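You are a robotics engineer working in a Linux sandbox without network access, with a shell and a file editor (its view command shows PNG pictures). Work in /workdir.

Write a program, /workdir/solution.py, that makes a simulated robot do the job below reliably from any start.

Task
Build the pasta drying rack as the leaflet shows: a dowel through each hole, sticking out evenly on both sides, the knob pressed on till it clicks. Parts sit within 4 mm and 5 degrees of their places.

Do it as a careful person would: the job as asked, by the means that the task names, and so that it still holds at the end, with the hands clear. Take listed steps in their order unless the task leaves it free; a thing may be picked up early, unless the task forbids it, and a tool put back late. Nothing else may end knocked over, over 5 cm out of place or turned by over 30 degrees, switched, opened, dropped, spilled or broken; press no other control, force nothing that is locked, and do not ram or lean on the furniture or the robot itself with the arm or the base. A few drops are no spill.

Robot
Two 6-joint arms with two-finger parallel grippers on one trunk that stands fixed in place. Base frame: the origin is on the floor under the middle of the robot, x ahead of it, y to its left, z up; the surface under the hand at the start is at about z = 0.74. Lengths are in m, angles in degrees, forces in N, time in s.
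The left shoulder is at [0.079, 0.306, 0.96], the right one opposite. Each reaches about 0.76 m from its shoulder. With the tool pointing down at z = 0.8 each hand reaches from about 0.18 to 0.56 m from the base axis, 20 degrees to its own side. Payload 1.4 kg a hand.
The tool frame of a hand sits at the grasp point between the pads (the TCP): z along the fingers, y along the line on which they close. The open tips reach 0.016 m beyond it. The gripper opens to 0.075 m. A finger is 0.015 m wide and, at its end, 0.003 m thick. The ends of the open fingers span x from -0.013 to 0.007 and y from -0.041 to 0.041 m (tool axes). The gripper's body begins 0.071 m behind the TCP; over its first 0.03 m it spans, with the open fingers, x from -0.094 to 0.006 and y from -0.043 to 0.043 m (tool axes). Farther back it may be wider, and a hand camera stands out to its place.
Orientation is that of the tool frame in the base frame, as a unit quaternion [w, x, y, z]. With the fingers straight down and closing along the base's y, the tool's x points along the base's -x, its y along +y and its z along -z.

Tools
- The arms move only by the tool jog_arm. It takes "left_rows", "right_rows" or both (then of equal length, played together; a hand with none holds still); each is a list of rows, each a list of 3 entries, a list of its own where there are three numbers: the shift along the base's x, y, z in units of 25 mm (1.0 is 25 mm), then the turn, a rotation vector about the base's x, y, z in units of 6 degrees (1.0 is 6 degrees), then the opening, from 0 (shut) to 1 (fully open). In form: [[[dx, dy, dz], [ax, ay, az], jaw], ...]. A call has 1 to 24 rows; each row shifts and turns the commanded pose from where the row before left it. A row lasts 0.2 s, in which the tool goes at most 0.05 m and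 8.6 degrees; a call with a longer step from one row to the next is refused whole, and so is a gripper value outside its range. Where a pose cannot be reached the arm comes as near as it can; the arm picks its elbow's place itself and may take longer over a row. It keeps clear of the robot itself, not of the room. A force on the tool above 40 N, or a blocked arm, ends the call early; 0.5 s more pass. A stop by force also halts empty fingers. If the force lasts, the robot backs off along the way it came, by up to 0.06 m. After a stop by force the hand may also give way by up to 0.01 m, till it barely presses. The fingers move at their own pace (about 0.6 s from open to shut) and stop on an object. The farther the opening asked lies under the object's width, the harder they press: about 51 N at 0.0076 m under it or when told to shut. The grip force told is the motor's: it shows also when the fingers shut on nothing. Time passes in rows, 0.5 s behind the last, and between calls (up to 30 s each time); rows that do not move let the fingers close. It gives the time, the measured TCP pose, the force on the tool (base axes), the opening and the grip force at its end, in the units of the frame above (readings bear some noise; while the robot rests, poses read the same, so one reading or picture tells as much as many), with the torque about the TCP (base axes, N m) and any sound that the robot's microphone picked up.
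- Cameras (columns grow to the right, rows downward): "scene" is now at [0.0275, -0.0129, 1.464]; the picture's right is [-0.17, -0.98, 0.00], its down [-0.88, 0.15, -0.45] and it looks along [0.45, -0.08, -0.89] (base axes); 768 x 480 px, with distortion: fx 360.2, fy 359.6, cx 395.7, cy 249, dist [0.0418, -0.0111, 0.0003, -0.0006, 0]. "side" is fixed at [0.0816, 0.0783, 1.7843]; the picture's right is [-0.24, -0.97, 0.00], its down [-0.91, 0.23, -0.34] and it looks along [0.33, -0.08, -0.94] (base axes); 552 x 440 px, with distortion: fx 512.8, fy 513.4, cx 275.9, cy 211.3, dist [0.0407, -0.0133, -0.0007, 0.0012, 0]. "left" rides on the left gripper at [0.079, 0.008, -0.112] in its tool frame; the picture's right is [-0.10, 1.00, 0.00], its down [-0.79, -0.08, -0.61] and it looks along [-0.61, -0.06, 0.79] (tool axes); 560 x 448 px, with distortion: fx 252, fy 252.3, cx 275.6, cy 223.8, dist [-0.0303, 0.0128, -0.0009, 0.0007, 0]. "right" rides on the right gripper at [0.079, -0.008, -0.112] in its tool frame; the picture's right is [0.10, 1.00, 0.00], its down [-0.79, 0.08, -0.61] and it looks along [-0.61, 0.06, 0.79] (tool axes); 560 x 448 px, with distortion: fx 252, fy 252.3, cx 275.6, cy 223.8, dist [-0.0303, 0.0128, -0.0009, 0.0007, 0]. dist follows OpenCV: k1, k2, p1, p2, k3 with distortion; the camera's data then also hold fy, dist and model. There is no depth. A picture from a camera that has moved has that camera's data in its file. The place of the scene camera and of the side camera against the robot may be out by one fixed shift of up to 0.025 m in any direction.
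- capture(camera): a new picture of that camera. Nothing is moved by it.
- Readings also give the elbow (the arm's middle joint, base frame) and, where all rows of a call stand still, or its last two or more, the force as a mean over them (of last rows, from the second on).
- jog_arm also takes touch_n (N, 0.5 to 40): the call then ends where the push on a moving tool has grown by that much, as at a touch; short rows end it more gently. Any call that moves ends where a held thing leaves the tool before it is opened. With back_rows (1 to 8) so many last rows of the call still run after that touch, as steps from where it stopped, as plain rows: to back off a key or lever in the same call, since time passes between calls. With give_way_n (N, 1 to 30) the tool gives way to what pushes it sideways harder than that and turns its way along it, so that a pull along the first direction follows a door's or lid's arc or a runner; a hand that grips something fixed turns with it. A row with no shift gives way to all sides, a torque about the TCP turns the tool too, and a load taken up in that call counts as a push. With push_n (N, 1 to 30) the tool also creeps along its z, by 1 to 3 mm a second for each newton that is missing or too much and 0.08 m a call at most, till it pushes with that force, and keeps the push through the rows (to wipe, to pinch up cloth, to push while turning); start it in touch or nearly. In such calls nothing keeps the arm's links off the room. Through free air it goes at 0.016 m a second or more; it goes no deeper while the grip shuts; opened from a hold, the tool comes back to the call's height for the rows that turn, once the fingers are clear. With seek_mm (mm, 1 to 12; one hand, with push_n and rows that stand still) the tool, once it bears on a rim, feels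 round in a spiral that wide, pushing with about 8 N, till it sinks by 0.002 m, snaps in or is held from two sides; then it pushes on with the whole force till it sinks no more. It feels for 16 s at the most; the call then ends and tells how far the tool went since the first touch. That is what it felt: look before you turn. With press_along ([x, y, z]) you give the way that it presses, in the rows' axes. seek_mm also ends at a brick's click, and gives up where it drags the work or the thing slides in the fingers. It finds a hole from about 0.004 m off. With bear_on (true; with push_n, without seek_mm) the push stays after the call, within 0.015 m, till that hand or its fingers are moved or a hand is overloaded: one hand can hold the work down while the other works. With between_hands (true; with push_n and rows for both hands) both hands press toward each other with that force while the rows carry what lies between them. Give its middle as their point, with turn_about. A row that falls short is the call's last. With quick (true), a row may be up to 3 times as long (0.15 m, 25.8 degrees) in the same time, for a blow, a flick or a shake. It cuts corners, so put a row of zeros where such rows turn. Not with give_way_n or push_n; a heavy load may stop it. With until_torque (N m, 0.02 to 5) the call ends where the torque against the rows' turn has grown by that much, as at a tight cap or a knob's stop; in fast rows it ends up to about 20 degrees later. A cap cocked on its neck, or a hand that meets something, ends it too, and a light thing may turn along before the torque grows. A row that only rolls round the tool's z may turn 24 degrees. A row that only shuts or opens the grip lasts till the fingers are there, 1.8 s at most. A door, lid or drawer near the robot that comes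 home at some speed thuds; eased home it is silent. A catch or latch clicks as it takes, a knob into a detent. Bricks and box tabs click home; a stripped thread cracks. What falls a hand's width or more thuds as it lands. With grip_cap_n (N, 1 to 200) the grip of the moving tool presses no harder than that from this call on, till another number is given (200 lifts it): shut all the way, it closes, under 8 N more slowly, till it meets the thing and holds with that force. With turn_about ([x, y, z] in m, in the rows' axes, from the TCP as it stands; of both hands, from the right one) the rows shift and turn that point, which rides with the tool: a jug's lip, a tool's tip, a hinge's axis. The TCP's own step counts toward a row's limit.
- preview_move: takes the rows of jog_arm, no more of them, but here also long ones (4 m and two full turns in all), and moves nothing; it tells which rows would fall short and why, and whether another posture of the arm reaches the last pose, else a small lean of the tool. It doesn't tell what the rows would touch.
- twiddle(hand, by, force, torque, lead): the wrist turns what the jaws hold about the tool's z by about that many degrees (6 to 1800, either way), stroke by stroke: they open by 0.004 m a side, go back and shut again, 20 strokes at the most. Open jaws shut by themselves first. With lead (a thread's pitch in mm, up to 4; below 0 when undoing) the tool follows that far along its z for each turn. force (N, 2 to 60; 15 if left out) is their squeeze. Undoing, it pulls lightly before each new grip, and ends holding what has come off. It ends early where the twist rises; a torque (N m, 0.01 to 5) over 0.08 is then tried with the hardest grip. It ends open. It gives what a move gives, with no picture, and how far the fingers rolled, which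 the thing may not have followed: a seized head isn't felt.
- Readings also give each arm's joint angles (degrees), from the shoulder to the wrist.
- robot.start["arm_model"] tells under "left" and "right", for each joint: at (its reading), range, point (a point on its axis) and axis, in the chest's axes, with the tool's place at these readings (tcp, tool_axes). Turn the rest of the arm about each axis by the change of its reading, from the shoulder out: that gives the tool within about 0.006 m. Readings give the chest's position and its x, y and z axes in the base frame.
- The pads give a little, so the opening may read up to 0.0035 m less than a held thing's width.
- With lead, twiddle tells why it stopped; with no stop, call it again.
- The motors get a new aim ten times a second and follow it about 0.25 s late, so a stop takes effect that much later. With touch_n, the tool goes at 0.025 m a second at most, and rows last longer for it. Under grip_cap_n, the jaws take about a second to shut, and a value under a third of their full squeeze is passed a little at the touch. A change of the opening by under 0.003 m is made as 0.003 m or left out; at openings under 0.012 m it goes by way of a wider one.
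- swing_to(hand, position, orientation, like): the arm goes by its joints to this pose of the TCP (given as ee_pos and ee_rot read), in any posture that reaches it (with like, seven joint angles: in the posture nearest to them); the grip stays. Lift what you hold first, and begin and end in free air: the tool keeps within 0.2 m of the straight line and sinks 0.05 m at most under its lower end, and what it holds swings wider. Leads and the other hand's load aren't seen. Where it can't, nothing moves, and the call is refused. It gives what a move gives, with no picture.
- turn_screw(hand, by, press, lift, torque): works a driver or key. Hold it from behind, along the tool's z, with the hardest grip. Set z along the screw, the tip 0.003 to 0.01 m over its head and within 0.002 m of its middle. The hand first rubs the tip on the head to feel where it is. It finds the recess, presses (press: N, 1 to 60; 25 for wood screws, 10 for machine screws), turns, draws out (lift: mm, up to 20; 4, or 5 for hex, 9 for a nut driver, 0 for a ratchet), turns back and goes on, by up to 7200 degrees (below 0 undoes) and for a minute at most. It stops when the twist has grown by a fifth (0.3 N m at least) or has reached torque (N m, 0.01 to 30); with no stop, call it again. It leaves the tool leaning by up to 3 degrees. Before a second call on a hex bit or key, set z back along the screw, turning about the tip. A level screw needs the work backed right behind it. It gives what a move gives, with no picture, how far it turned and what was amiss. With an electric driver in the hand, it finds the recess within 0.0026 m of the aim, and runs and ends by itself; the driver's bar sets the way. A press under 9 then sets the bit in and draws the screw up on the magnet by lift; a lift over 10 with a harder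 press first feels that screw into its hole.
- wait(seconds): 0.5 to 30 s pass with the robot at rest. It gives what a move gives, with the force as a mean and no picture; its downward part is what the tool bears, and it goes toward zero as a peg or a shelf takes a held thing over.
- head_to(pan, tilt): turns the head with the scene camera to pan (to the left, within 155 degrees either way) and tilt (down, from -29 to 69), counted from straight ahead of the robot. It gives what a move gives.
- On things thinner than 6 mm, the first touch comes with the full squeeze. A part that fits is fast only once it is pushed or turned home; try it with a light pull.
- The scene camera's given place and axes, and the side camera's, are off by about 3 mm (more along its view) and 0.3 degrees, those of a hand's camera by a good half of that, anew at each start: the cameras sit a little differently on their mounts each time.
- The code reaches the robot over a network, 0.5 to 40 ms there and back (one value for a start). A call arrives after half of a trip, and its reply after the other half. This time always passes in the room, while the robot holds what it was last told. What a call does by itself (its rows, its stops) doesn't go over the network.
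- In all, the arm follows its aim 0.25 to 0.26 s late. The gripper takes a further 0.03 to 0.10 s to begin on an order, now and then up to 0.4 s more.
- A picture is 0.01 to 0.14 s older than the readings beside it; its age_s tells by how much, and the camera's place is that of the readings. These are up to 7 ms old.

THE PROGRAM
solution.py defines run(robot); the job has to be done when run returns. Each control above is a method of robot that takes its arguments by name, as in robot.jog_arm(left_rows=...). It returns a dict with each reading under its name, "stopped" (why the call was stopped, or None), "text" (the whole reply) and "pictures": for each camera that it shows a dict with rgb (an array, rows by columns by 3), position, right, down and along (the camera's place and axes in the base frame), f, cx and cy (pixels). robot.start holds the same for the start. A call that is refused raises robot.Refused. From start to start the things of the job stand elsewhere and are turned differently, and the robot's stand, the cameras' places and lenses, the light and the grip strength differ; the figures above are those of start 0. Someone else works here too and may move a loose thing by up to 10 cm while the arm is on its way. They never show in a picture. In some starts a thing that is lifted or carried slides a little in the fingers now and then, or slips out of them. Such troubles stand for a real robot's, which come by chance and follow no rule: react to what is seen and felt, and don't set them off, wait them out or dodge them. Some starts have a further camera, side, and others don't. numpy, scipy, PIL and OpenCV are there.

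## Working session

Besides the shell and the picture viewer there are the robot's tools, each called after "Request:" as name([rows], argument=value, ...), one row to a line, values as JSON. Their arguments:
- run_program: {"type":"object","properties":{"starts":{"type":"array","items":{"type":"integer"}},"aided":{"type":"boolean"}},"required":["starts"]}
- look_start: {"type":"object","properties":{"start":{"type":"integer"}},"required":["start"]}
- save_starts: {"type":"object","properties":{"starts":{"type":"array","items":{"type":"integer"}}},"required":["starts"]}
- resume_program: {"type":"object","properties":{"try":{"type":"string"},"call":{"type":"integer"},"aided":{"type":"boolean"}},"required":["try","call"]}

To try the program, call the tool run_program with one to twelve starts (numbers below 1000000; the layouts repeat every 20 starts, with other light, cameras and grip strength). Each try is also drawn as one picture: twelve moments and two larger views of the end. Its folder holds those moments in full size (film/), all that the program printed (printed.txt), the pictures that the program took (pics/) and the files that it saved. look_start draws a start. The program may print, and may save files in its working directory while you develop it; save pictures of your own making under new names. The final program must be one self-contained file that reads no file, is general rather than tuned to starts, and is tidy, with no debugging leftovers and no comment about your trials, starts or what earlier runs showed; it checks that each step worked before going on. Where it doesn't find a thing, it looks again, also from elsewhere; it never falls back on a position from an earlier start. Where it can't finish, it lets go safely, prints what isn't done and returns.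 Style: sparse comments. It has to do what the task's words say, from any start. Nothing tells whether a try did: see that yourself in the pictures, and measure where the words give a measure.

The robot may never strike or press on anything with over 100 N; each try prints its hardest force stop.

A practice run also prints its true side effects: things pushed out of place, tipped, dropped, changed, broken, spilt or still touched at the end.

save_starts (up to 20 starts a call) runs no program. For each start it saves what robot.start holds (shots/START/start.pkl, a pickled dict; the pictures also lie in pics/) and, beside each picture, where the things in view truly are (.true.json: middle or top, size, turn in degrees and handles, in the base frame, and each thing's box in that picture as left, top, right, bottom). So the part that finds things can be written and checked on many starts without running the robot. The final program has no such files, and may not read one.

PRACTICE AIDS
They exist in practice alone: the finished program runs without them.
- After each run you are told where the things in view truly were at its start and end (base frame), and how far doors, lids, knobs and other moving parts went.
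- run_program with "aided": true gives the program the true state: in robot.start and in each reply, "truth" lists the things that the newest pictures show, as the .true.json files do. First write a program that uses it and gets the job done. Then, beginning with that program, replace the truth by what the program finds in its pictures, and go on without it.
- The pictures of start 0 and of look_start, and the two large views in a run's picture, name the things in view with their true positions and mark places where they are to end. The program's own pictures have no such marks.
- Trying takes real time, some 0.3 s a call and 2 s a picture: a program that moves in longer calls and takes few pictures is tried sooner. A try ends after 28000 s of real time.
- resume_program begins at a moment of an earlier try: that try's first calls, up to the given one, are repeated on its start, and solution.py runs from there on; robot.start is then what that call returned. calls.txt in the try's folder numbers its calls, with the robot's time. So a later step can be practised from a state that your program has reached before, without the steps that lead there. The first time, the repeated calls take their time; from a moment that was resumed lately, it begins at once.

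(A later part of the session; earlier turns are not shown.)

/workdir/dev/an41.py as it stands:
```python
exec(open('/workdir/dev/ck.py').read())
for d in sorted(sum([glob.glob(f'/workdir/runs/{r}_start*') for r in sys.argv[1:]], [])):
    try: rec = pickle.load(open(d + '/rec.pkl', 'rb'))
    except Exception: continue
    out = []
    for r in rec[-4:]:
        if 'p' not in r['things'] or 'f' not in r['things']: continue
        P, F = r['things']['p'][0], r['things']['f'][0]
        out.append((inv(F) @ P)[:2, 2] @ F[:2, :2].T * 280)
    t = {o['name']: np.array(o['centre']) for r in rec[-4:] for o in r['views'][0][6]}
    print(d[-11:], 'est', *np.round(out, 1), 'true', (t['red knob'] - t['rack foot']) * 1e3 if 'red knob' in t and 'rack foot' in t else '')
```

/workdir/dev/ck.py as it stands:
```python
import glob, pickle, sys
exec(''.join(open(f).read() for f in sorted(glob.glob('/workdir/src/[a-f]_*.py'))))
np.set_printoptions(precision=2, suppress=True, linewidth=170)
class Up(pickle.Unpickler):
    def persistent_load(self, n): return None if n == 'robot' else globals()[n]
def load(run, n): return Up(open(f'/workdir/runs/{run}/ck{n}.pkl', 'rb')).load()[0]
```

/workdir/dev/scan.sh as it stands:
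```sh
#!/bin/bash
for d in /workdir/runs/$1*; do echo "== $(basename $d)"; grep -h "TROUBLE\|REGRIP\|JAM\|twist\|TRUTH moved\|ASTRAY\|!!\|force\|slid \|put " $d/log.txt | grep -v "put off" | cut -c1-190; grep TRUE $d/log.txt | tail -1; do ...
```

Request:
run_program(starts=[23,25,26,27,28,11,15,14,16,10], aided=true)

```text
start 23: the program ran to its end; ended at 1054 s after 845 calls; force stops 0; side effects: none; picture: runs/059_start23/film.png
truly, at the start (base frame, m): rack foot middle [0.301, -0.052, 0.755], turned 84.0 degrees; rack post middle [0.351, 0.07, 0.754], turned -90.0 degrees; long dowel middle [0.338, 0.28, 0.757], turned 5.0 degrees; long dowel middle [0.341, 0.24, 0.757], turned 5.0 degrees; long dowel middle [0.323, -0.192, 0.757], turned 10.0 degrees; long dowel middle [0.331, -0.231, 0.757], turned 10.0 degrees; long dowel middle [0.345, 0.2, 0.757], turned 5.0 degrees; long dowel middle [0.349, 0.162, 0.757], turned 5.0 degrees; long dowel middle [0.338, -0.27, 0.757], turned 10.0 degrees; long dowel middle [0.345, -0.309, 0.757], turned 10.0 degrees; red knob middle [0.459, -0.069, 0.756], turned -160.0 degrees; dowel rest middle [0.343, 0.221, 0.748], turned -85.0 degrees; dowel rest middle [0.334, -0.25, 0.748], turned -80.0 degrees; long peppermint stick middle [0.465, 0.346, 0.758], turned -90.0 degrees; leaflet middle [0.623, -0.073, 0.873], turned -89.0 degrees; short peppermint stick middle [0.32, 0.462, 0.769], turned -90.0 degrees
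truly, at the end (base frame, m): rack foot middle [0.328, -0.066, 0.755], turned 46.0 degrees; rack post middle [0.329, -0.067, 0.889], turned -134.0 degrees; long dowel middle [0.33, -0.066, 0.975], turned 45.0 degrees; long dowel middle [0.329, -0.067, 0.927], turned 46.0 degrees; long dowel middle [0.329, -0.067, 0.855], turned -44.0 degrees; long dowel middle [0.33, -0.068, 0.903], turned -44.0 degrees; long dowel middle [0.327, -0.069, 0.879], turned 45.0 degrees; long dowel middle [0.328, -0.067, 0.831], turned 46.0 degrees; long dowel middle [0.328, -0.066, 0.951], turned -44.0 degrees; long dowel middle [0.329, -0.067, 0.999], turned -44.0 degrees; red knob middle [0.329, -0.067, 1.036], turned -57.0 degrees; gingerbread man middle [0.245, 0.518, 0.778], turned -90.0 degrees; short peppermint stick middle [0.27, 0.462, 0.769], turned -90.0 degrees; fir tree cookie middle [0.295, 0.518, 0.779], turned -90.0 degrees; short peppermint stick middle [0.32, 0.462, 0.769], turned -90.0 degrees; surfboard cookie middle [0.345, 0.518, 0.783], turned -90.0 degrees

start 25: the program ran to its end; ended at 856 s after 667 calls; force stops 0; side effects: none; picture: runs/059_start25/film.png
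truly, at the start (base frame, m): rack foot middle [0.368, -0.112, 0.755], turned -90.0 degrees; rack post middle [0.298, 0.03, 0.754], turned -91.0 degrees; long dowel middle [0.269, 0.208, 0.757], turned 5.0 degrees; long dowel middle [0.272, 0.168, 0.757], turned 5.0 degrees; long dowel middle [0.319, -0.316, 0.757], turned -1.0 degrees; long dowel middle [0.319, -0.356, 0.757], turned -1.0 degrees; long dowel middle [0.276, 0.128, 0.757], turned 5.0 degrees; long dowel middle [0.28, 0.089, 0.757], turned 5.0 degrees; long dowel middle [0.318, -0.396, 0.757], turned -1.0 degrees; long dowel middle [0.317, -0.435, 0.757], turned -1.0 degrees; red knob middle [0.269, -0.143, 0.756], turned 103.0 degrees; dowel rest middle [0.318, -0.375, 0.748], turned -91.0 degrees; dowel rest middle [0.274, 0.148, 0.748], turned -85.0 degrees; long peppermint stick middle [0.415, 0.296, 0.758], turned -90.0 degrees; leaflet middle [0.581, -0.101, 0.873], turned -87.0 degrees; short peppermint stick middle [0.27, 0.412, 0.769], turned -90.0 degrees
truly, at the end (base frame, m): rack foot middle [0.298, -0.123, 0.755], turned -136.0 degrees; rack post middle [0.297, -0.123, 0.889], turned -136.0 degrees; long dowel middle [0.297, -0.124, 0.976], turned 42.0 degrees; long dowel middle [0.298, -0.122, 0.928], turned 43.0 degrees; long dowel middle [0.297, -0.122, 0.856], turned -45.0 degrees; long dowel middle [0.298, -0.123, 0.904], turned -45.0 degrees; long dowel middle [0.296, -0.124, 0.88], turned 43.0 degrees; long dowel middle [0.296, -0.125, 0.832], turned 42.0 degrees; long dowel middle [0.297, -0.123, 0.952], turned -46.0 degrees; long dowel middle [0.298, -0.122, 1.0], turned -46.0 degrees; red knob middle [0.297, -0.123, 1.036], turned 28.0 degrees; gingerbread man middle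 [0.195, 0.468, 0.778], turned -90.0 degrees; fir tree cookie middle [0.245, 0.468, 0.779], turned -90.0 degrees; surfboard cookie middle [0.295, 0.468, 0.783], turned -90.0 degrees; short peppermint stick middle [0.22, 0.412, 0.769], turned -90.0 degrees; short peppermint stick middle [0.27, 0.412, 0.769], turned -90.0 degrees

start 26: the program ran to its end; ended at 1082 s after 854 calls; force stops 0; side effects: none; picture: runs/059_start26/film.png
truly, at the start (base frame, m): rack foot middle [0.382, -0.107, 0.755], turned -85.0 degrees; rack post middle [0.354, 0.026, 0.754], turned -93.0 degrees; long dowel middle [0.359, 0.215, 0.757], turned 3.0 degrees; long dowel middle [0.362, 0.175, 0.757], turned 3.0 degrees; long dowel middle [0.327, -0.285, 0.757], turned -6.0 degrees; long dowel middle [0.323, -0.324, 0.757], turned -6.0 degrees; long dowel middle [0.364, 0.135, 0.757], turned 3.0 degrees; long dowel middle [0.367, 0.096, 0.757], turned 3.0 degrees; long dowel middle [0.319, -0.364, 0.757], turned -6.0 degrees; long dowel middle [0.314, -0.403, 0.757], turned -6.0 degrees; red knob middle [0.259, -0.117, 0.756], turned 31.0 degrees; dowel rest middle [0.321, -0.344, 0.748], turned -96.0 degrees; dowel rest middle [0.363, 0.155, 0.748], turned -87.0 degrees; leaflet middle [0.624, -0.123, 0.873], turned -89.0 degrees; long peppermint stick middle [0.465, 0.296, 0.758], turned -90.0 degrees; short peppermint stick middle [0.27, 0.412, 0.769], turned -90.0 degrees
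truly, at the end (base frame, m): rack foot middle [0.344, -0.126, 0.755], turned -135.0 degrees; rack post middle [0.344, -0.126, 0.889], turned -135.0 degrees; long dowel middle [0.346, -0.125, 0.976], turned 45.0 degrees; long dowel middle [0.344, -0.126, 0.928], turned 45.0 degrees; long dowel middle [0.343, -0.125, 0.856], turned -44.0 degrees; long dowel middle [0.345, -0.127, 0.904], turned -45.0 degrees; long dowel middle [0.343, -0.128, 0.88], turned 45.0 degrees; long dowel middle [0.343, -0.127, 0.832], turned 45.0 degrees; long dowel middle [0.345, -0.127, 0.952], turned -45.0 degrees; long dowel middle [0.344, -0.126, 1.0], turned -45.0 degrees; red knob middle [0.344, -0.126, 1.036], turned -28.0 degrees; gingerbread man middle [0.245, 0.468, 0.778], turned -90.0 degrees; fir tree cookie middle [0.295, 0.468, 0.779], turned -90.0 degrees; short peppermint stick middle [0.27, 0.412, 0.769], turned -90.0 degrees; surfboard cookie middle [0.345, 0.468, 0.783], turned -90.0 degrees; short peppermint stick middle [0.32, 0.412, 0.769], turned -90.0 degrees

start 27: the program ran to its end; ended at 855 s after 708 calls; force stops 0; side effects: none; picture: runs/059_start27/film.png
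truly, at the start (base frame, m): rack foot middle [0.282, -0.006, 0.755], turned -84.0 degrees; rack post middle [0.298, 0.127, 0.754], turned -93.0 degrees; long dowel middle [0.272, 0.334, 0.757], turned 5.0 degrees; long dowel middle [0.275, 0.294, 0.757], turned 5.0 degrees; long dowel middle [0.322, -0.209, 0.757], turned 5.0 degrees; long dowel middle [0.325, -0.249, 0.757], turned 5.0 degrees; long dowel middle [0.278, 0.254, 0.757], turned 5.0 degrees; long dowel middle [0.282, 0.215, 0.757], turned 5.0 degrees; long dowel middle [0.328, -0.289, 0.757], turned 5.0 degrees; long dowel middle [0.331, -0.328, 0.757], turned 5.0 degrees; red knob middle [0.326, -0.149, 0.756], turned -175.0 degrees; dowel rest middle [0.277, 0.275, 0.748], turned -85.0 degrees; dowel rest middle [0.327, -0.268, 0.748], turned -85.0 degrees; leaflet middle [0.579, 0.045, 0.873], turned -93.0 degrees; long peppermint stick middle [0.415, 0.396, 0.758], turned -90.0 degrees; gingerbread roof middle [0.415, 0.481, 0.755], turned -90.0 degrees
truly, at the end (base frame, m): rack foot middle [0.302, -0.028, 0.755], turned -136.0 degrees; rack post middle [0.302, -0.028, 0.889], turned -135.0 degrees; long dowel middle [0.301, -0.028, 0.976], turned 44.0 degrees; long dowel middle [0.302, -0.029, 0.928], turned 44.0 degrees; long dowel middle [0.302, -0.028, 0.856], turned -44.0 degrees; long dowel middle [0.301, -0.027, 0.904], turned -44.0 degrees; long dowel middle [0.301, -0.029, 0.88], turned 45.0 degrees; long dowel middle [0.3, -0.029, 0.832], turned 45.0 degrees; long dowel middle [0.302, -0.027, 0.952], turned -45.0 degrees; long dowel middle [0.302, -0.029, 1.0], turned -45.0 degrees; red knob middle [0.302, -0.028, 1.036], turned 141.0 degrees; short peppermint stick middle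 [0.22, 0.512, 0.769], turned -90.0 degrees; short peppermint stick middle [0.27, 0.512, 0.769], turned -90.0 degrees; gingerbread man middle [0.195, 0.568, 0.778], turned -90.0 degrees; fir tree cookie middle [0.245, 0.568, 0.779], turned -90.0 degrees; surfboard cookie middle [0.295, 0.568, 0.783], turned -90.0 degrees

start 28: the program ran to its end; ended at 1221 s after 941 calls; force stops 0; side effects: none; picture: runs/059_start28/film.png
truly, at the start (base frame, m): rack foot middle [0.44, -0.035, 0.755], turned -89.0 degrees; rack post middle [0.39, 0.114, 0.754], turned -88.0 degrees; long dowel middle [0.384, 0.305, 0.757], turned 6.0 degrees; long dowel middle [0.388, 0.265, 0.757], turned 6.0 degrees; long dowel middle [0.422, -0.185, 0.757], turned -2.0 degrees; long dowel middle [0.421, -0.225, 0.757], turned -2.0 degrees; long dowel middle [0.392, 0.225, 0.757], turned 6.0 degrees; long dowel middle [0.396, 0.187, 0.757], turned 6.0 degrees; long dowel middle [0.42, -0.265, 0.757], turned -2.0 degrees; long dowel middle [0.418, -0.304, 0.757], turned -2.0 degrees; red knob middle [0.336, -0.035, 0.756], turned 110.0 degrees; dowel rest middle [0.42, -0.244, 0.748], turned -92.0 degrees; dowel rest middle [0.39, 0.246, 0.748], turned -84.0 degrees; leaflet middle [0.679, -0.017, 0.873], turned -89.0 degrees
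truly, at the end (base frame, m): rack foot middle [0.398, -0.038, 0.755], turned -136.0 degrees; rack post middle [0.398, -0.038, 0.889], turned -136.0 degrees; long dowel middle [0.396, -0.039, 0.976], turned 44.0 degrees; long dowel middle [0.399, -0.037, 0.928], turned 45.0 degrees; long dowel middle [0.397, -0.037, 0.856], turned -46.0 degrees; long dowel middle [0.397, -0.037, 0.904], turned -45.0 degrees; long dowel middle [0.396, -0.039, 0.88], turned 44.0 degrees; long dowel middle [0.398, -0.038, 0.832], turned 45.0 degrees; long dowel middle [0.398, -0.038, 0.952], turned -46.0 degrees; long dowel middle [0.398, -0.038, 1.0], turned -46.0 degrees; red knob middle [0.397, -0.038, 1.036], turned 90.0 degrees; gingerbread man middle [0.295, 0.568, 0.778], turned -90.0 degrees; short peppermint stick middle [0.32, 0.512, 0.769], turned -90.0 degrees; fir tree cookie middle [0.345, 0.568, 0.779], turned -90.0 degrees; short peppermint stick middle [0.37, 0.512, 0.769], turned -90.0 degrees; cookie rack middle [0.345, 0.55, 0.747], turned -90.0 degrees

start 11: the program ran to its end; ended at 938 s after 758 calls; force stops 0; side effects: none; picture: runs/059_start11/film.png
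truly, at the start (base frame, m): rack foot middle [0.305, -0.154, 0.755], turned 22.0 degrees; rack post middle [0.343, -0.019, 0.754], turned -89.0 degrees; long dowel middle [0.377, 0.172, 0.757], turned 2.0 degrees; long dowel middle [0.378, 0.132, 0.757], turned 2.0 degrees; long dowel middle [0.371, -0.354, 0.757], turned -13.0 degrees; long dowel middle [0.363, -0.393, 0.757], turned -13.0 degrees; long dowel middle [0.379, 0.092, 0.757], turned 2.0 degrees; long dowel middle [0.381, 0.053, 0.757], turned 2.0 degrees; long dowel middle [0.354, -0.432, 0.757], turned -13.0 degrees; long dowel middle [0.345, -0.47, 0.757], turned -13.0 degrees; red knob middle [0.446, -0.279, 0.756], turned 130.0 degrees; dowel rest middle [0.379, 0.113, 0.748], turned -88.0 degrees; dowel rest middle [0.358, -0.412, 0.748], turned -103.0 degrees; long peppermint stick middle [0.465, 0.246, 0.758], turned -90.0 degrees; short peppermint stick middle [0.27, 0.362, 0.769], turned -90.0 degrees; short peppermint stick middle [0.32, 0.362, 0.769], turned -90.0 degrees
truly, at the end (base frame, m): rack foot middle [0.356, -0.172, 0.755], turned 45.0 degrees; rack post middle [0.356, -0.172, 0.889], turned -135.0 degrees; long dowel middle [0.355, -0.174, 0.976], turned 45.0 degrees; long dowel middle [0.357, -0.172, 0.928], turned 45.0 degrees; long dowel middle [0.357, -0.173, 0.856], turned -44.0 degrees; long dowel middle [0.355, -0.172, 0.904], turned -44.0 degrees; long dowel middle [0.357, -0.172, 0.88], turned 45.0 degrees; long dowel middle [0.355, -0.174, 0.832], turned 45.0 degrees; long dowel middle [0.356, -0.173, 0.952], turned -45.0 degrees; long dowel middle [0.356, -0.172, 1.0], turned -45.0 degrees; red knob middle [0.356, -0.172, 1.036], turned 71.0 degrees; gingerbread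 man middle [0.245, 0.418, 0.778], turned -90.0 degrees; fir tree cookie middle [0.295, 0.418, 0.779], turned -90.0 degrees; surfboard cookie middle [0.345, 0.418, 0.783], turned -90.0 degrees; short peppermint stick middle [0.27, 0.362, 0.769], turned -90.0 degrees; cookie rack middle [0.295, 0.4, 0.747], turned -90.0 degrees

start 15: the program ran to its end; ended at 989 s after 786 calls; force stops 0; side effects: none; picture: runs/059_start15/film.png
truly, at the start (base frame, m): rack foot middle [0.399, -0.017, 0.755], turned -85.0 degrees; rack post middle [0.388, 0.113, 0.754], turned -88.0 degrees; long dowel middle [0.364, 0.318, 0.757], turned -1.0 degrees; long dowel middle [0.364, 0.278, 0.757], turned -1.0 degrees; long dowel middle [0.392, -0.213, 0.757], turned 6.0 degrees; long dowel middle [0.395, -0.253, 0.757], turned 6.0 degrees; long dowel middle [0.363, 0.238, 0.757], turned -1.0 degrees; long dowel middle [0.362, 0.199, 0.757], turned -1.0 degrees; long dowel middle [0.399, -0.293, 0.757], turned 6.0 degrees; long dowel middle [0.403, -0.332, 0.757], turned 6.0 degrees; red knob middle [0.533, -0.047, 0.756], turned 91.0 degrees; dowel rest middle [0.397, -0.272, 0.748], turned -84.0 degrees; dowel rest middle [0.363, 0.258, 0.748], turned -91.0 degrees; leaflet middle [0.684, -0.04, 0.873], turned -92.0 degrees; long peppermint stick middle [0.515, 0.396, 0.758], turned -90.0 degrees; short peppermint stick middle [0.32, 0.512, 0.769], turned -90.0 degrees
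truly, at the end (base frame, m): rack foot middle [0.411, -0.035, 0.755], turned -135.0 degrees; rack post middle [0.411, -0.035, 0.889], turned -135.0 degrees; long dowel middle [0.412, -0.034, 0.976], turned 45.0 degrees; long dowel middle [0.41, -0.035, 0.928], turned 45.0 degrees; long dowel middle [0.412, -0.036, 0.856], turned -44.0 degrees; long dowel middle [0.41, -0.034, 0.904], turned -44.0 degrees; long dowel middle [0.41, -0.036, 0.88], turned 44.0 degrees; long dowel middle [0.41, -0.036, 0.832], turned 44.0 degrees; long dowel middle [0.411, -0.036, 0.952], turned -45.0 degrees; long dowel middle [0.411, -0.035, 1.0], turned -45.0 degrees; red knob middle [0.411, -0.035, 1.036], turned 1.0 degrees; gingerbread man middle [0.295, 0.568, 0.778], turned -90.0 degrees; short peppermint stick middle [0.32, 0.512, 0.769], turned -90.0 degrees; fir tree cookie middle [0.345, 0.568, 0.779], turned -90.0 degrees; short peppermint stick middle [0.37, 0.512, 0.769], turned -90.0 degrees; cookie rack middle [0.345, 0.55, 0.747], turned -90.0 degrees

start 14: the program ran to its end; ended at 1020 s after 835 calls; force stops 0; side effects: none; picture: runs/059_start14/film.png
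truly, at the start (base frame, m): rack foot middle [0.375, -0.06, 0.755], turned 166.0 degrees; rack post middle [0.293, 0.068, 0.754], turned -90.0 degrees; long dowel middle [0.339, 0.275, 0.757], turned 0.0 degrees; long dowel middle [0.339, 0.235, 0.757], turned 0.0 degrees; long dowel middle [0.334, -0.262, 0.757], turned -9.0 degrees; long dowel middle [0.328, -0.302, 0.757], turned -9.0 degrees; long dowel middle [0.34, 0.195, 0.757], turned 0.0 degrees; long dowel middle [0.34, 0.156, 0.757], turned 0.0 degrees; long dowel middle [0.322, -0.342, 0.757], turned -9.0 degrees; long dowel middle [0.316, -0.38, 0.757], turned -9.0 degrees; red knob middle [0.233, 0.0, 0.756], turned -2.0 degrees; dowel rest middle [0.34, 0.216, 0.748], turned -90.0 degrees; dowel rest middle [0.325, -0.321, 0.748], turned -99.0 degrees; leaflet middle [0.594, -0.06, 0.873], turned -90.0 degrees; long peppermint stick middle [0.415, 0.346, 0.758], turned -90.0 degrees; short peppermint stick middle [0.27, 0.462, 0.769], turned -90.0 degrees
truly, at the end (base frame, m): rack foot middle [0.296, -0.076, 0.755], turned -133.0 degrees; rack post middle [0.296, -0.076, 0.889], turned -134.0 degrees; long dowel middle [0.295, -0.077, 0.976], turned 46.0 degrees; long dowel middle [0.295, -0.077, 0.928], turned 47.0 degrees; long dowel middle [0.295, -0.075, 0.856], turned -43.0 degrees; long dowel middle [0.297, -0.076, 0.904], turned -42.0 degrees; long dowel middle [0.295, -0.077, 0.88], turned 46.0 degrees; long dowel middle [0.296, -0.075, 0.832], turned 47.0 degrees; long dowel middle [0.297, -0.077, 0.952], turned -44.0 degrees; long dowel middle [0.296, -0.076, 1.0], turned -44.0 degrees; red knob middle [0.296, -0.076, 1.036], turned 42.0 degrees; gingerbread man middle [0.195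, 0.518, 0.778], turned -90.0 degrees; fir tree cookie middle [0.245, 0.518, 0.779], turned -90.0 degrees; short peppermint stick middle [0.22, 0.462, 0.769], turned -90.0 degrees; surfboard cookie middle [0.295, 0.518, 0.783], turned -90.0 degrees; short peppermint stick middle [0.27, 0.462, 0.769], turned -90.0 degrees

start 16: the program ran to its end; ended at 1054 s after 847 calls; force stops 0; side effects: none; picture: runs/059_start16/film.png
truly, at the start (base frame, m): rack foot middle [0.346, -0.127, 0.755], turned -90.0 degrees; rack post middle [0.341, 0.022, 0.754], turned -93.0 degrees; long dowel middle [0.322, 0.222, 0.757], turned 14.0 degrees; long dowel middle [0.331, 0.183, 0.757], turned 14.0 degrees; long dowel middle [0.335, -0.32, 0.757], turned 5.0 degrees; long dowel middle [0.339, -0.36, 0.757], turned 5.0 degrees; long dowel middle [0.34, 0.144, 0.757], turned 14.0 degrees; long dowel middle [0.349, 0.106, 0.757], turned 14.0 degrees; long dowel middle [0.342, -0.4, 0.757], turned 5.0 degrees; long dowel middle [0.345, -0.438, 0.757], turned 5.0 degrees; red knob middle [0.246, -0.215, 0.756], turned 169.0 degrees; dowel rest middle [0.34, -0.379, 0.748], turned -85.0 degrees; dowel rest middle [0.335, 0.164, 0.748], turned -76.0 degrees; leaflet middle [0.617, -0.102, 0.873], turned -90.0 degrees; long peppermint stick middle [0.465, 0.296, 0.758], turned -90.0 degrees; short peppermint stick middle [0.27, 0.412, 0.769], turned -90.0 degrees
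truly, at the end (base frame, m): rack foot middle [0.346, -0.13, 0.755], turned -135.0 degrees; rack post middle [0.346, -0.13, 0.889], turned -135.0 degrees; long dowel middle [0.345, -0.131, 0.976], turned 45.0 degrees; long dowel middle [0.345, -0.13, 0.928], turned 45.0 degrees; long dowel middle [0.346, -0.13, 0.856], turned -43.0 degrees; long dowel middle [0.346, -0.13, 0.904], turned -45.0 degrees; long dowel middle [0.345, -0.131, 0.88], turned 45.0 degrees; long dowel middle [0.344, -0.132, 0.832], turned 45.0 degrees; long dowel middle [0.345, -0.129, 0.952], turned -45.0 degrees; long dowel middle [0.346, -0.13, 1.0], turned -45.0 degrees; red knob middle [0.346, -0.13, 1.036], turned -10.0 degrees; gingerbread man middle [0.245, 0.468, 0.778], turned -90.0 degrees; fir tree cookie middle [0.295, 0.468, 0.779], turned -90.0 degrees; short peppermint stick middle [0.27, 0.412, 0.769], turned -90.0 degrees; surfboard cookie middle [0.345, 0.468, 0.783], turned -90.0 degrees; short peppermint stick middle [0.32, 0.412, 0.769], turned -90.0 degrees

start 10: the program ran to its end; ended at 1039 s after 850 calls; force stops 0; side effects: none; picture: runs/059_start10/film.png
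truly, at the start (base frame, m): rack foot middle [0.456, -0.109, 0.755], turned -94.0 degrees; rack post middle [0.487, 0.031, 0.754], turned -91.0 degrees; long dowel middle [0.424, 0.222, 0.757], turned 12.0 degrees; long dowel middle [0.433, 0.183, 0.757], turned 12.0 degrees; long dowel middle [0.481, -0.302, 0.757], turned -9.0 degrees; long dowel middle [0.475, -0.342, 0.757], turned -9.0 degrees; long dowel middle [0.441, 0.144, 0.757], turned 12.0 degrees; long dowel middle [0.449, 0.106, 0.757], turned 12.0 degrees; long dowel middle [0.469, -0.381, 0.757], turned -9.0 degrees; long dowel middle [0.462, -0.42, 0.757], turned -9.0 degrees; red knob middle [0.581, -0.126, 0.756], turned -94.0 degrees; gingerbread man middle [0.345, 0.468, 0.778], turned -90.0 degrees; short peppermint stick middle [0.37, 0.412, 0.769], turned -90.0 degrees; fir tree cookie middle [0.395, 0.468, 0.779], turned -90.0 degrees; short peppermint stick middle [0.42, 0.412, 0.769], turned -90.0 degrees; cookie rack middle [0.395, 0.45, 0.747], turned -90.0 degrees
truly, at the end (base frame, m): rack foot middle [0.442, -0.121, 0.755], turned -136.0 degrees; rack post middle [0.442, -0.121, 0.889], turned -136.0 degrees; long dowel middle [0.442, -0.121, 0.976], turned 44.0 degrees; long dowel middle [0.442, -0.122, 0.928], turned 44.0 degrees; long dowel middle [0.441, -0.12, 0.856], turned -46.0 degrees; long dowel middle [0.442, -0.121, 0.904], turned -46.0 degrees; long dowel middle [0.441, -0.122, 0.88], turned 44.0 degrees; long dowel middle [0.442, -0.121, 0.832], turned 44.0 degrees; long dowel middle [0.441, -0.121, 0.952], turned -46.0 degrees; long dowel middle [0.441, -0.12, 1.0], turned -46.0 degrees; red knob middle [0.442, -0.121, 1.036], turned -107.0 degrees; gingerbread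 man middle [0.345, 0.468, 0.778], turned -90.0 degrees; short peppermint stick middle [0.37, 0.412, 0.769], turned -90.0 degrees; fir tree cookie middle [0.395, 0.468, 0.779], turned -90.0 degrees; cookie rack middle [0.395, 0.45, 0.747], turned -90.0 degrees; short peppermint stick middle [0.42, 0.412, 0.769], turned -90.0 degrees
```

```bash
cd /workdir; dev/scan.sh 059; python dev/an41.py 059 2>&1 | tail -12
```

```text
== 059_start10
 103.1  put p [295.91  47.08 754.24]
 111.3    TRUTH moved rack post [487.  31. 754.] -91.0 -> [430.  32. 754.] -90.0 @ pic 16
 134.4  put f [ 459.9  -102.59  740.  ]
 144.4    TRUTH moved rack foot [ 456. -109.  755.] -94.0 -> [ 450. -118.  755.] -136.0 @ pic 23
 221.6  put k [ 574.9  -231.59  756.  ]
 230.8    TRUTH moved red knob [ 581. -126.  756.] -94.0 -> [ 563. -248.  756.] -93.0 @ pic 44
 276.0    TRUTH moved rack foot [ 450. -118.  755.] -136.0 -> [ 446. -125.  755.] -135.0 @ pic 59
 276.0    twist [22.45 22.25  0.92]
 348.3  put k [ 544.9  -231.59  756.  ]
 356.9    TRUTH moved red knob [ 563. -248.  756.] -93.0 -> [ 532. -250.  756.] -78.0 @ pic 83
 396.2    TRUTH moved rack foot [ 446. -125.  755.] -135.0 -> [ 442. -121.  755.] -136.0 @ pic 97
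 396.2    twist [ 23.02 -22.41   0.89]
 688.1    twist [ 23.9  -23.53   0.88]
 899.6  REGRIP [ 3.35  3.41 -0.  ]
1005.5    !! ['heard: snap']
1038.8    TRUE post [ 442. -121.  889.] 0:0.0 1:-1.4 2:-1.4 3:0.0 4:-0.7 5:-0.7 6:0.0 7:-1.4 | est -0.1 -0.7 -1.0 -0.4 -0.9 -1.0 0.1 -1.9
== 059_start11
  66.4   see x4 6r f 84/85 p 225/240 k 53/55 d0 90/92 d1 104/120 d3 16/38 d4 102/112 d7 94/102 | moved [ 2.3  1.2 -0.   0.   0.   0.2] ASTRAY d3
 106.5  put f [ 354.94 -163.48  740.  ]
 115.7    TRUTH moved rack foot [ 305. -154.  755.] 22.0 -> [ 355. -170.  755.] 45.0 @ pic 16
 186.1  put k [ 444.94 -300.48  756.  ]
 195.9    TRUTH moved red knob [ 446. -279.  756.] 130.0 -> [ 445. -306.  756.] 100.0 @ pic 37
 557.2    TRUTH moved dowel rest [ 358. -412.  748.] -103.0 -> [ 357. -415.  748.] -103.0 @ pic 153
 560.1    !! ['stopped in row 9 (right hand): the held thing left the tool; the commanded pose is now the measured one']
 560.1 TROUBLE the dowel slipped out of the right hand @ ['thread:1861', 'enter:1644', 'go:1030', 'play:921', 'feel:1165']
 686.2    TRUTH moved rack foot [ 355. -170.  755.] 45.0 -> [ 356. -173.  756.] 45.0 @ pic 194
 686.2    twist [20.41 21.32  0.76]
 848.5   see x4 243r f 34/34 p 54/59 d1 4/17 d2 107/113 d3 102/109 d4 8/8 d5 54/68 d6 91/102 | moved [-0.6  0.5 -0.1  0.  -0.  -0.2] ASTRAY d1
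 900.8    !! ['heard: snap']
 937.5    TRUE post [ 356. -172.  889.] 0:-2.1 1:1.4 2:0.7 3:-0.7 4:0.7 5:0.7 6:-2.1 7:0.0 | est -1.6 0.4 0.8 -1.2 0.7 -0.8 -1.7 -0.5
== 059_start14
 112.1  put f [300.   -84.44 740.  ]
 122.7    TRUTH moved rack foot [375. -60. 755.] 166.0 -> [302. -83. 755.] -135.0 @ pic 16
 210.3  put k [235.    41.56 756.  ]
 220.3    TRUTH moved red knob [233.   0. 756.] -2.0 -> [240.  42. 756.] -32.0 @ pic 49
 335.7    TRUTH moved rack foot [302. -83. 755.] -135.0 -> [296. -76. 755.] -133.0 @ pic 85
 335.7    twist [ 21.69 -21.64   0.73]
 470.5    TRUTH moved dowel rest [ 325. -321.  748.] -99.0 -> [ 324. -325.  748.] -99.0 @ pic 127
 830.9  REGRIP [ 2.1   2.17 -0.01]
 935.2   see x4 278r 279l k 8/22 p 153/166 f 40/45 | moved [ 0.3  0.2 -0.2  0.  -0.  -0. ] ASTRAY k
 937.8 TROUBLE the knob is not where it was @ ['press_knob:1892', 'enter:1648', 'stir_in:1640', 'confirm:1460']
 974.9    !! ['heard: snap']
1019.9    TRUE post [296. -76. 889.] 0:0.7 1:-1.4 2:-1.4 3:0.7 4:-1.4 5:1.4 6:-1.4 7:0.0 | est 0.6 -1.0 -2.3 0.9 -1.7 1.1 -1.7 0.3
== 059_start15
 119.3  put f [414.84 -38.33 740.  ]
 129.1    TRUTH moved rack foot [399. -17. 755.] -85.0 -> [410. -35. 755.] -135.0 @ pic 16
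 204.5  put k [ 479.84 -155.33  756.  ]
 216.0    TRUTH moved red knob [533. -47. 756.] 91.0 -> [ 473. -152.  756.] 2.0 @ pic 36
 637.3    TRUTH moved dowel rest [363. 258. 748.] -91.0 -> [363. 262. 748.] -89.0 @ pic 173
 800.5  REGRIP [ 2.02  2.02 -0.02]
 841.8  REGRIP [ 2.25  2.21 -0.02]
 947.4    !! ['heard: snap']
 988.5    TRUE post [411. -35. 889.] 0:-1.4 1:1.4 2:-1.4 3:-1.4 4:-0.7 5:0.7 6:1.4 7:0.0 | est -0.9 1.1 -1.1 -1.0 -0.4 0.0 1.7 0.2
== 059_start16
 110.9  put f [ 330.   -132.59  740.  ]
 121.0    TRUTH moved rack foot [ 346. -127.  755.] -90.0 -> [ 345. -128.  755.] -135.0 @ pic 16
 193.8  put k [ 235.   -261.59  756.  ]
 205.5    TRUTH moved red knob [ 246. -215.  756.] 169.0 -> [ 251. -258.  756.] 20.0 @ pic 39
 547.9    slid 161 162 dowel 4
 757.1   see x4 230l f 24/24 p 40/42 d0 111/112 d1 98/113 d2 4/10 d4 99/112 d5 103/109 d6 10/17 d7 29/31 | moved [ 1.2 -0.7 -0.1 -0.1  0.3  0.4] ASTRAY d2
 787.7  REGRIP [ 2.07  2.11 -0.02]
 805.3    !! ["right hand out of reach, approached as far as the arm can: row 3 (row 3: the arm would meet the robot's body; short by 0.01 m and 0.0 degrees)"]
 807.7 TROUBLE the right arm was stopped: out of reach @ ['even_out:1884', 'thread:1869', 'regrip:1806', 'grasp:1484', 'settle:935', 'line:932', 'shift:929', 'play:924']
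 853.1  REGRIP [ 2.71  2.7  -0.04]
 955.9    !! ['heard: snap']
 996.9  REGRIP [ 2.13  2.15 -0.03]
1015.7    !! ["right hand out of reach, approached as far as the arm can: row 3 (row 3: the arm would meet the robot's body; short by 0.004 m and 0.0 degrees)"]
1018.2 TROUBLE the right arm was stopped: out of reach @ ['even_out:1884', 'thread:1869', 'regrip:1806', 'grasp:1484', 'settle:935', 'line:932', 'shift:929', 'play:924']
1053.8    TRUE post [ 346. -130.  889.] 0:-2.8 1:0.0 2:-1.4 3:0.0 4:-0.7 5:-1.4 6:-1.4 7:0.0 | est -2.6 -0.5 -1.6 -0.1 -1.0 -1.2 -2.4 0.2
== 059_start23
 106.8  put f [320.   -71.58 740.  ]
 117.1    TRUTH moved rack foot [301. -52. 755.] 84.0 -> [328. -66. 755.] 46.0 @ pic 16
 184.8  put k [445.    50.42 756.  ]
 194.6    TRUTH moved red knob [459. -69. 756.] -160.0 -> [445.  58. 756.] -115.0 @ pic 37
 676.4    TRUTH moved dowel rest [ 334. -250.  748.] -80.0 -> [ 335. -253.  748.] -81.0 @ pic 201
 751.4  slide 135(1.4/-0.2) 117(1.7/-0.1) 104(1.5/1.5) 84(1.6/1.7) 65(1.9/1.8) 45(1.8/1.9) 26(2.3/1.9) 7(2.3/2.1) JAM 0(0.9/-1.9) TW 8(1.8/-0.3) TW JAM 4(1.8/0.8) TW 2(1.7/1.2) TW 1(-1.9/-1.
 793.0  REGRIP [ 2.28  2.29 -0.03]
 903.8   see x4 267r 268l k 4/21 p 153/164 f 30/33 | moved [ 0.2  0.1  0.   0.  -0.  -0. ] ASTRAY k
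 906.4 TROUBLE the knob is not where it was @ ['press_knob:1892', 'enter:1648', 'stir_in:1640', 'confirm:1460']
 946.5    !! ['heard: snap']
 986.4  REGRIP [ 1.83  1.81 -0.02]
1015.6   see x4 298r 299s f 8/8 p 59/66 k 47/56 d0 119/133 d1 18/24 d2 92/118 d3 7/16 d4 124/155 d5 24/36 d6 36/50 d7 94/104 | moved [-1.7 -0.5 -0.1  0.  -0.  -0.1] ASTRAY d3
1053.8    TRUE post [329. -67. 889.] 0:-0.7 1:0.0 2:-2.8 3:1.4 4:0.0 5:-1.4 6:1.4 7:0.0 | est 0.2 -0.3 -2.0 2.5 0.6 -0.6 1.2 0.5
== 059_start25
  40.3    slid 2 dowel 6
  89.2    slid 8 dowel -8
 116.7  put k [ 295.  -251.6  756. ]
 119.5   see x4 14r 15s k 2/46 | moved [0. 0. 0. 0. 0. 0.] ASTRAY k
 125.9    TRUTH moved red knob [ 269. -143.  756.] 103.0 -> [ 303. -259.  756.] 58.0 @ pic 16
 137.0  put f [ 290.  -115.6  740. ]
 147.2    TRUTH moved rack foot [ 368. -112.  755.] -90.0 -> [ 297. -122.  755.] -136.0 @ pic 23
 744.4    slid 206 dowel -3
 819.3    !! ['heard: snap']
 855.9    TRUE post [ 297. -123.  889.] 0:-2.1 1:-0.7 2:-1.4 3:0.7 4:1.4 5:0.0 6:-0.7 7:-0.0 | est -2.5 -1.4 -2.5 -0.1 1.3 -0.6 -0.6 0.3
== 059_start26
 110.3  put k [ 460.   -253.63  756.  ]
 121.8    TRUTH moved red knob [ 259. -117.  756.] 31.0 -> [ 462. -255.  756.] 16.0 @ pic 16
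 132.8  put f [ 340.   -122.63  740.  ]
 144.2    TRUTH moved rack foot [ 382. -107.  755.] -85.0 -> [ 344. -126.  755.] -135.0 @ pic 23
 753.5  slide 135(1.7/-0.3) 116(1.6/-0.3) 103(1.7/1.3) 84(1.7/1.4) 64(1.5/1.5) 38(1.9/0.0) 25(1.8/1.5) 5(1.9/1.5) JAM 6(1.3/0.1) TW 2(1.5/0.3) TW 1(-1.7/-0.3) foot [-1.1 -0.7  0.2]
 793.2  REGRIP [ 3.01  3.23 -0.03]
 847.4  REGRIP [-2.39  2.26  0.01]
 913.2  REGRIP [ 2.08  2.24 -0.02]
1044.0    !! ['heard: snap']
1081.6    TRUE post [ 344. -126.  889.] 0:-1.4 1:-1.4 2:-2.1 3:1.4 4:0.0 5:1.4 6:2.1 7:0.0 | est -1.0 -2.2 -2.0 1.9 -0.8 1.5 1.0 0.2
== 059_start27
  43.7    slid 3 dowel 6
  73.8    slid 7 dowel 5
 110.3  put f [300.   -24.42 740.  ]
 120.2    TRUTH moved rack foot [282.  -6. 755.] -84.0 -> [302. -28. 755.] -136.0 @ pic 16
 266.5    slid 59 dowel -3
 402.2    slid 109 dowel -3
 808.7    !! ['heard: snap']
 855.1    TRUE post [302. -28. 889.] 0:-2.1 1:0.0 2:-1.4 3:-1.4 4:-0.7 5:-0.7 6:-0.7 7:0.7 | est -1.4 -0.6 -2.4 -1.2 -0.3 -0.7 -0.5 1.2
== 059_start28
  45.3   see x4 3l f 84/84 p 133/135 k 56/56 d1 62/74 d2 43/109 d5 29/57 d6 6/6 | moved [-0.3 -0.9  0.  -0.   0.  -0. ] ASTRAY d2
 116.5  put k [250.36 -35.3  756.  ]
 127.3    TRUTH moved red knob [336. -35. 756.] 110.0 -> [255. -38. 756.] 63.0 @ pic 16
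 147.7  put f [395.36 -33.3  740.  ]
 157.0    TRUTH moved rack foot [440. -35. 755.] -89.0 -> [398. -38. 755.] -136.0 @ pic 23
 168.1    slid 24 post 4
 766.8    slid 224 dowel 7
 783.7  REGRIP [ 2.26  2.24 -0.01]
 837.3  REGRIP [ 1.68 -1.65 -0.01]
 883.5  REGRIP [ 2.31  2.36 -0.03]
 916.2 TROUBLE there is no free way for the left arm @ ['even_out:1884', 'thread:1866', 'measure_row:1829', 'park:1036', 'go:1032']
 990.0  REGRIP [ 2.07 -2.05 -0.01]
1035.8  REGRIP [ 2.12 -2.09 -0.01]
1187.7    !! ['heard: snap']
1221.4    TRUE post [398. -38. 889.] 0:0.0 1:-1.4 2:-2.1 3:-1.4 4:1.4 5:0.0 6:-2.1 7:0.0 | est -0.0 -1.7 -2.0 -0.6 1.9 0.9 -1.6 -0.4
059_start10 est [-0.3 -0.2] [ 0.2 -0.5] [-0.7  0. ] [0.  0.3] true [  0.   0. 281.]
059_start11 est [ 0.9 -1.5] [-0.1 -0.8] [-0.8  1. ] [-0.6  0.2] true [  0.   0. 281.]
059_start14 est [-1.2 -2.1] [-1.1 -0.2] [-0.4  0.2] [-3.1 -0.7] true [  0.   0. 281.]
059_start15 est [ 0.7 -1.9] [ 0.1 -0.9] [ 0.4 -0.1] [-0.7 -0.1] true [  0.   0. 281.]
059_start16 est [-0.8  0.8] [ 0.2 -0.2] [-0.2  1.5] [0.4 1.3] true [  0.   0. 281.]
059_start23 est [ 1.1 -0.7] [ 0.4 -1. ] [-0.1  0. ] [-0.  -0.5] true [  1.  -1. 281.]
059_start25 est [ 1.3 -0.8] [ 1.4 -1.3] [1.3 2. ] [1.7 2.6] true [ -1.   0. 281.]
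059_start26 est [ 0.4 -0.5] [ 0.9 -0.1] [0.7 0.6] [-0.3  0.2] true [  0.   0. 281.]
059_start27 est [ 2.2 -0.3] [0.4 0.2] [-1.1  0.3] [-2.6 -1.5] true [  0.   0. 281.]
059_start28 est [-1.4 -0.9] [-1.9 -1.2] [-1.6 -0.7] [-2.  -1.4] true [ -1.   0. 281.]
```

View /workdir/runs/059_start16/film.png

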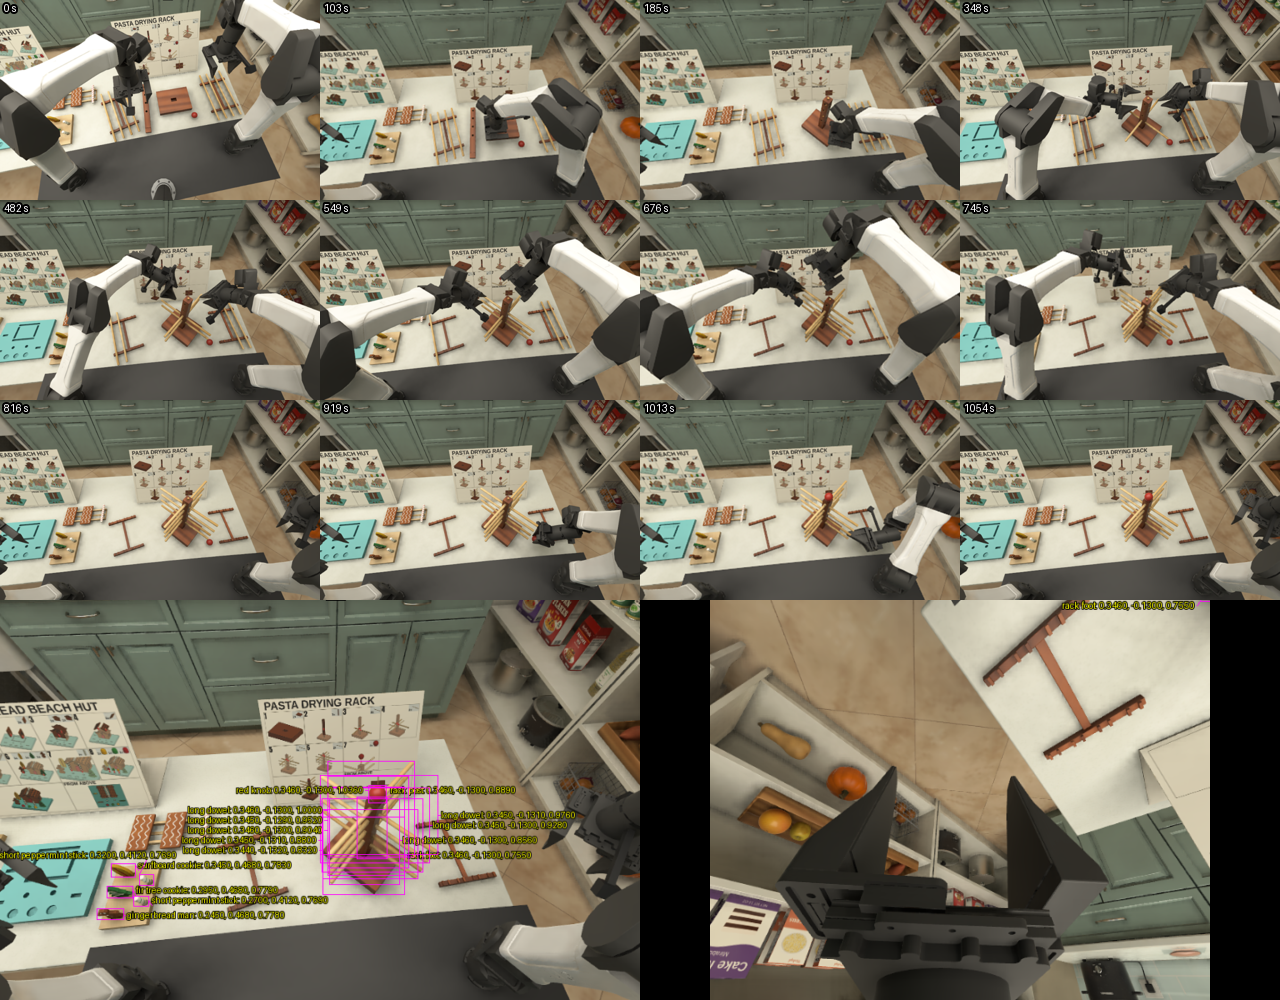

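```bash
cd /workdir && cp -r src dev/src_059; f(){ awk -v a=$2 -v b=$3 '$1>=a && $1<=b' runs/059_start$1/log.txt | grep -v "checkpoint\|held width" | sed 's/ f \[[^]]*\]//' | grep -v "ERR [0-9 ]*$" | cut -c1-200; echo; }; f 10 250 300; f 10 375 400; f 14 310 340; f 11 545 600; f 11 660 690; f 14 910 975; f 28 880 925
```

```text
 250.6    ERR 47 48 d1 [-12. -15.   0.]
 250.6  enter d1 left comfort 22 way [-0.71 -0.7  -0.03]
 254.1    ERR 49 50 d1 [-4. -2.  4.]
 259.2    ERR 51 d1 [-3. -2.  3.]
 260.8    ERR 52 d1 [-2. -1.  3.]
 262.2    ERR 53 d1 [-2. -1.  3.]
 263.6    ERR 54 d1 [-1. -2.  3.]
 264.9    ERR 55 d1 [-3. -2.  2.]
 266.1    ERR 56 d1 [-4. -3.  2.]
 267.8    ERR 57 d1 [-1. -2.  2.]
 269.3    ERR 58 d1 [-1. -3.  2.]
 276.0    TRUTH moved rack foot [ 450. -118.  755.] -136.0 -> [ 446. -125.  755.] -135.0 @ pic 59
 276.0    ERR 59 d1 [ 1. -4.  1.]
 276.0   see x2 59r d1 65/76 p 110/120 f 33/33 | moved [-1.2  1.1 -0.5  0.2 -0.1 -0.6] 
 276.0    twist [22.45 22.25  0.92]
 290.5    ERR 60 61 d1 [-5. -2.  3.]
 292.9    ERR 62 d1 [-2. -1.  3.]
 294.4    ERR 63 d1 [ 2. -1.  3.]
 295.6    ERR 64 d1 [ 2. -1.  3.]

 381.3    ERR 90 d3 [-2. -3. -3.]
 381.3    inhand 90 d3 [-3.5 -0.1  2.2  0.1 -0.   0.4]
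 382.9    ERR 91 d3 [-0. -3. -4.]
 384.3    ERR 92 d3 [-0. -3. -4.]
 385.7    ERR 93 d3 [-0. -4. -3.]
 387.0    ERR 94 d3 [-0. -4. -4.]
 388.2    ERR 95 d3 [-2. -3. -3.]
 389.4    ERR 96 d3 [-2. -3. -4.]
 396.2    TRUTH moved rack foot [ 446. -125.  755.] -135.0 -> [ 442. -121.  755.] -136.0 @ pic 97
 396.2    ERR 97 d3 [ 1. -4. -4.]
 396.2   see x1 97l d3 80/90 p 96/101 f 33/33 | moved [ 0.  -0.6  0.7 -0.  -0.   0.1] 
 396.2    twist [ 23.02 -22.41   0.89]

 314.9    ERR 79 d1 [ 0.  8. -3.]
 316.3    ERR 80 d1 [ 1.  8. -3.]
 324.3    ERR 81 d1 [-2.  6.  4.]
 324.3    inhand 81 d1 [-2.7  0.5 -7.2 -0.   0.1  0.3]
 326.0    ERR 82 d1 [-3.  6.  4.]
 327.6    ERR 83 d1 [-2.  6.  4.]
 328.9    ERR 84 d1 [-2.  6.  5.]
 335.7    TRUTH moved rack foot [302. -83. 755.] -135.0 -> [296. -76. 755.] -133.0 @ pic 85
 335.7    ERR 85 d1 [-1.  5.  4.]
 335.7   see x2 85l d1 99/101 p 68/74 f 51/51 | moved [-0.5 -0.5  1.7  0.5  0.6  0.3] 
 335.7    twist [ 21.69 -21.64   0.73]

 557.2    TRUTH new long dowel [ 344. -473.  757.] -13.0 @ pic 153
 557.2    TRUTH moved dowel rest [ 358. -412.  748.] -103.0 -> [ 357. -415.  748.] -103.0 @ pic 153
 557.2    ERR 153 154 d6 [-3. -6. -0.]
 557.2  enter d6 right comfort 24 way [-0.72  0.69 -0.02]
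 560.1    !! ['stopped in row 9 (right hand): the held thing left the tool; the commanded pose is now the measured one']
 560.1 TROUBLE the dowel slipped out of the right hand @ ['thread:1861', 'enter:1644', 'go:1030', 'play:921', 'feel:1165']
 565.6    TRUTH new long dowel [ 476. -314.  745.] -90.0 @ pic 155
 565.6   find 155 missing []
 565.6  pick d6 right grasp 14 comfort 20 [ 468.88 -301.72  753.71]
 576.7    ERR 156 d6 [ 7. -0. -3.]
 580.4    ERR 157 d6 [ 7. -1. -3.]
 585.6    ERR 159 d6 [ 6. -1. -2.]
 592.0    ERR 160 161 d6 [10. -1.  1.]
 592.0    inhand 160 161 d6 [ 1.8  0.  -3.2 -0.   0.4 -0.1]
 592.0  enter d6 right comfort 26 way [-0.72  0.69 -0.02]
 595.7    ERR 162 163 d6 [ 1. -1. -3.]

 664.2    ERR 184 185 d1 [-2. -2.  3.]
 664.2    inhand 184 185 d1 [-0.7 -0.3  4.   0.   0.9  0.1]
 668.5    ERR 186 d1 [-2. -2.  3.]
 671.1    ERR 188 d1 [-2. -1.  2.]
 678.0    ERR 192 d1 [-2. -1.  2.]
 686.2    TRUTH moved rack foot [ 355. -170.  755.] 45.0 -> [ 356. -173.  756.] 45.0 @ pic 194
 686.2    twist [20.41 21.32  0.76]

 935.2   see x4 278r 279l k 8/22 p 153/166 f 40/45 | moved [ 0.3  0.2 -0.2  0.  -0.  -0. ] ASTRAY k
 937.8 TROUBLE the knob is not where it was @ ['press_knob:1892', 'enter:1648', 'stir_in:1640', 'confirm:1460']
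 944.2   find 280 missing []
 944.2  enter k left comfort 17 way [-0.02  0.01 -1.  ]
 950.0    ERR 283 284 k [ 4.  2. -1.]
 951.6    ERR 285 286 k [3. 1. 0.]
 958.5    ERR 289 290 k [ 3.  1. -1.]
 970.6  entered [ 0.4 -0.3  1.6 -1.1 -0.5  0.2]
 974.9    !! ['heard: snap']

 883.5  REGRIP [ 2.31  2.36 -0.03]
 913.0  slide 3(1.0/0.5) 2(1.3/0.9) 1(1.2/-0.2) 0(1.2/-0.2) foot [0.6 0.9 0. ]
 916.2 TROUBLE there is no free way for the left arm @ ['even_out:1884', 'thread:1866', 'measure_row:1829', 'park:1036', 'go:1032']
```

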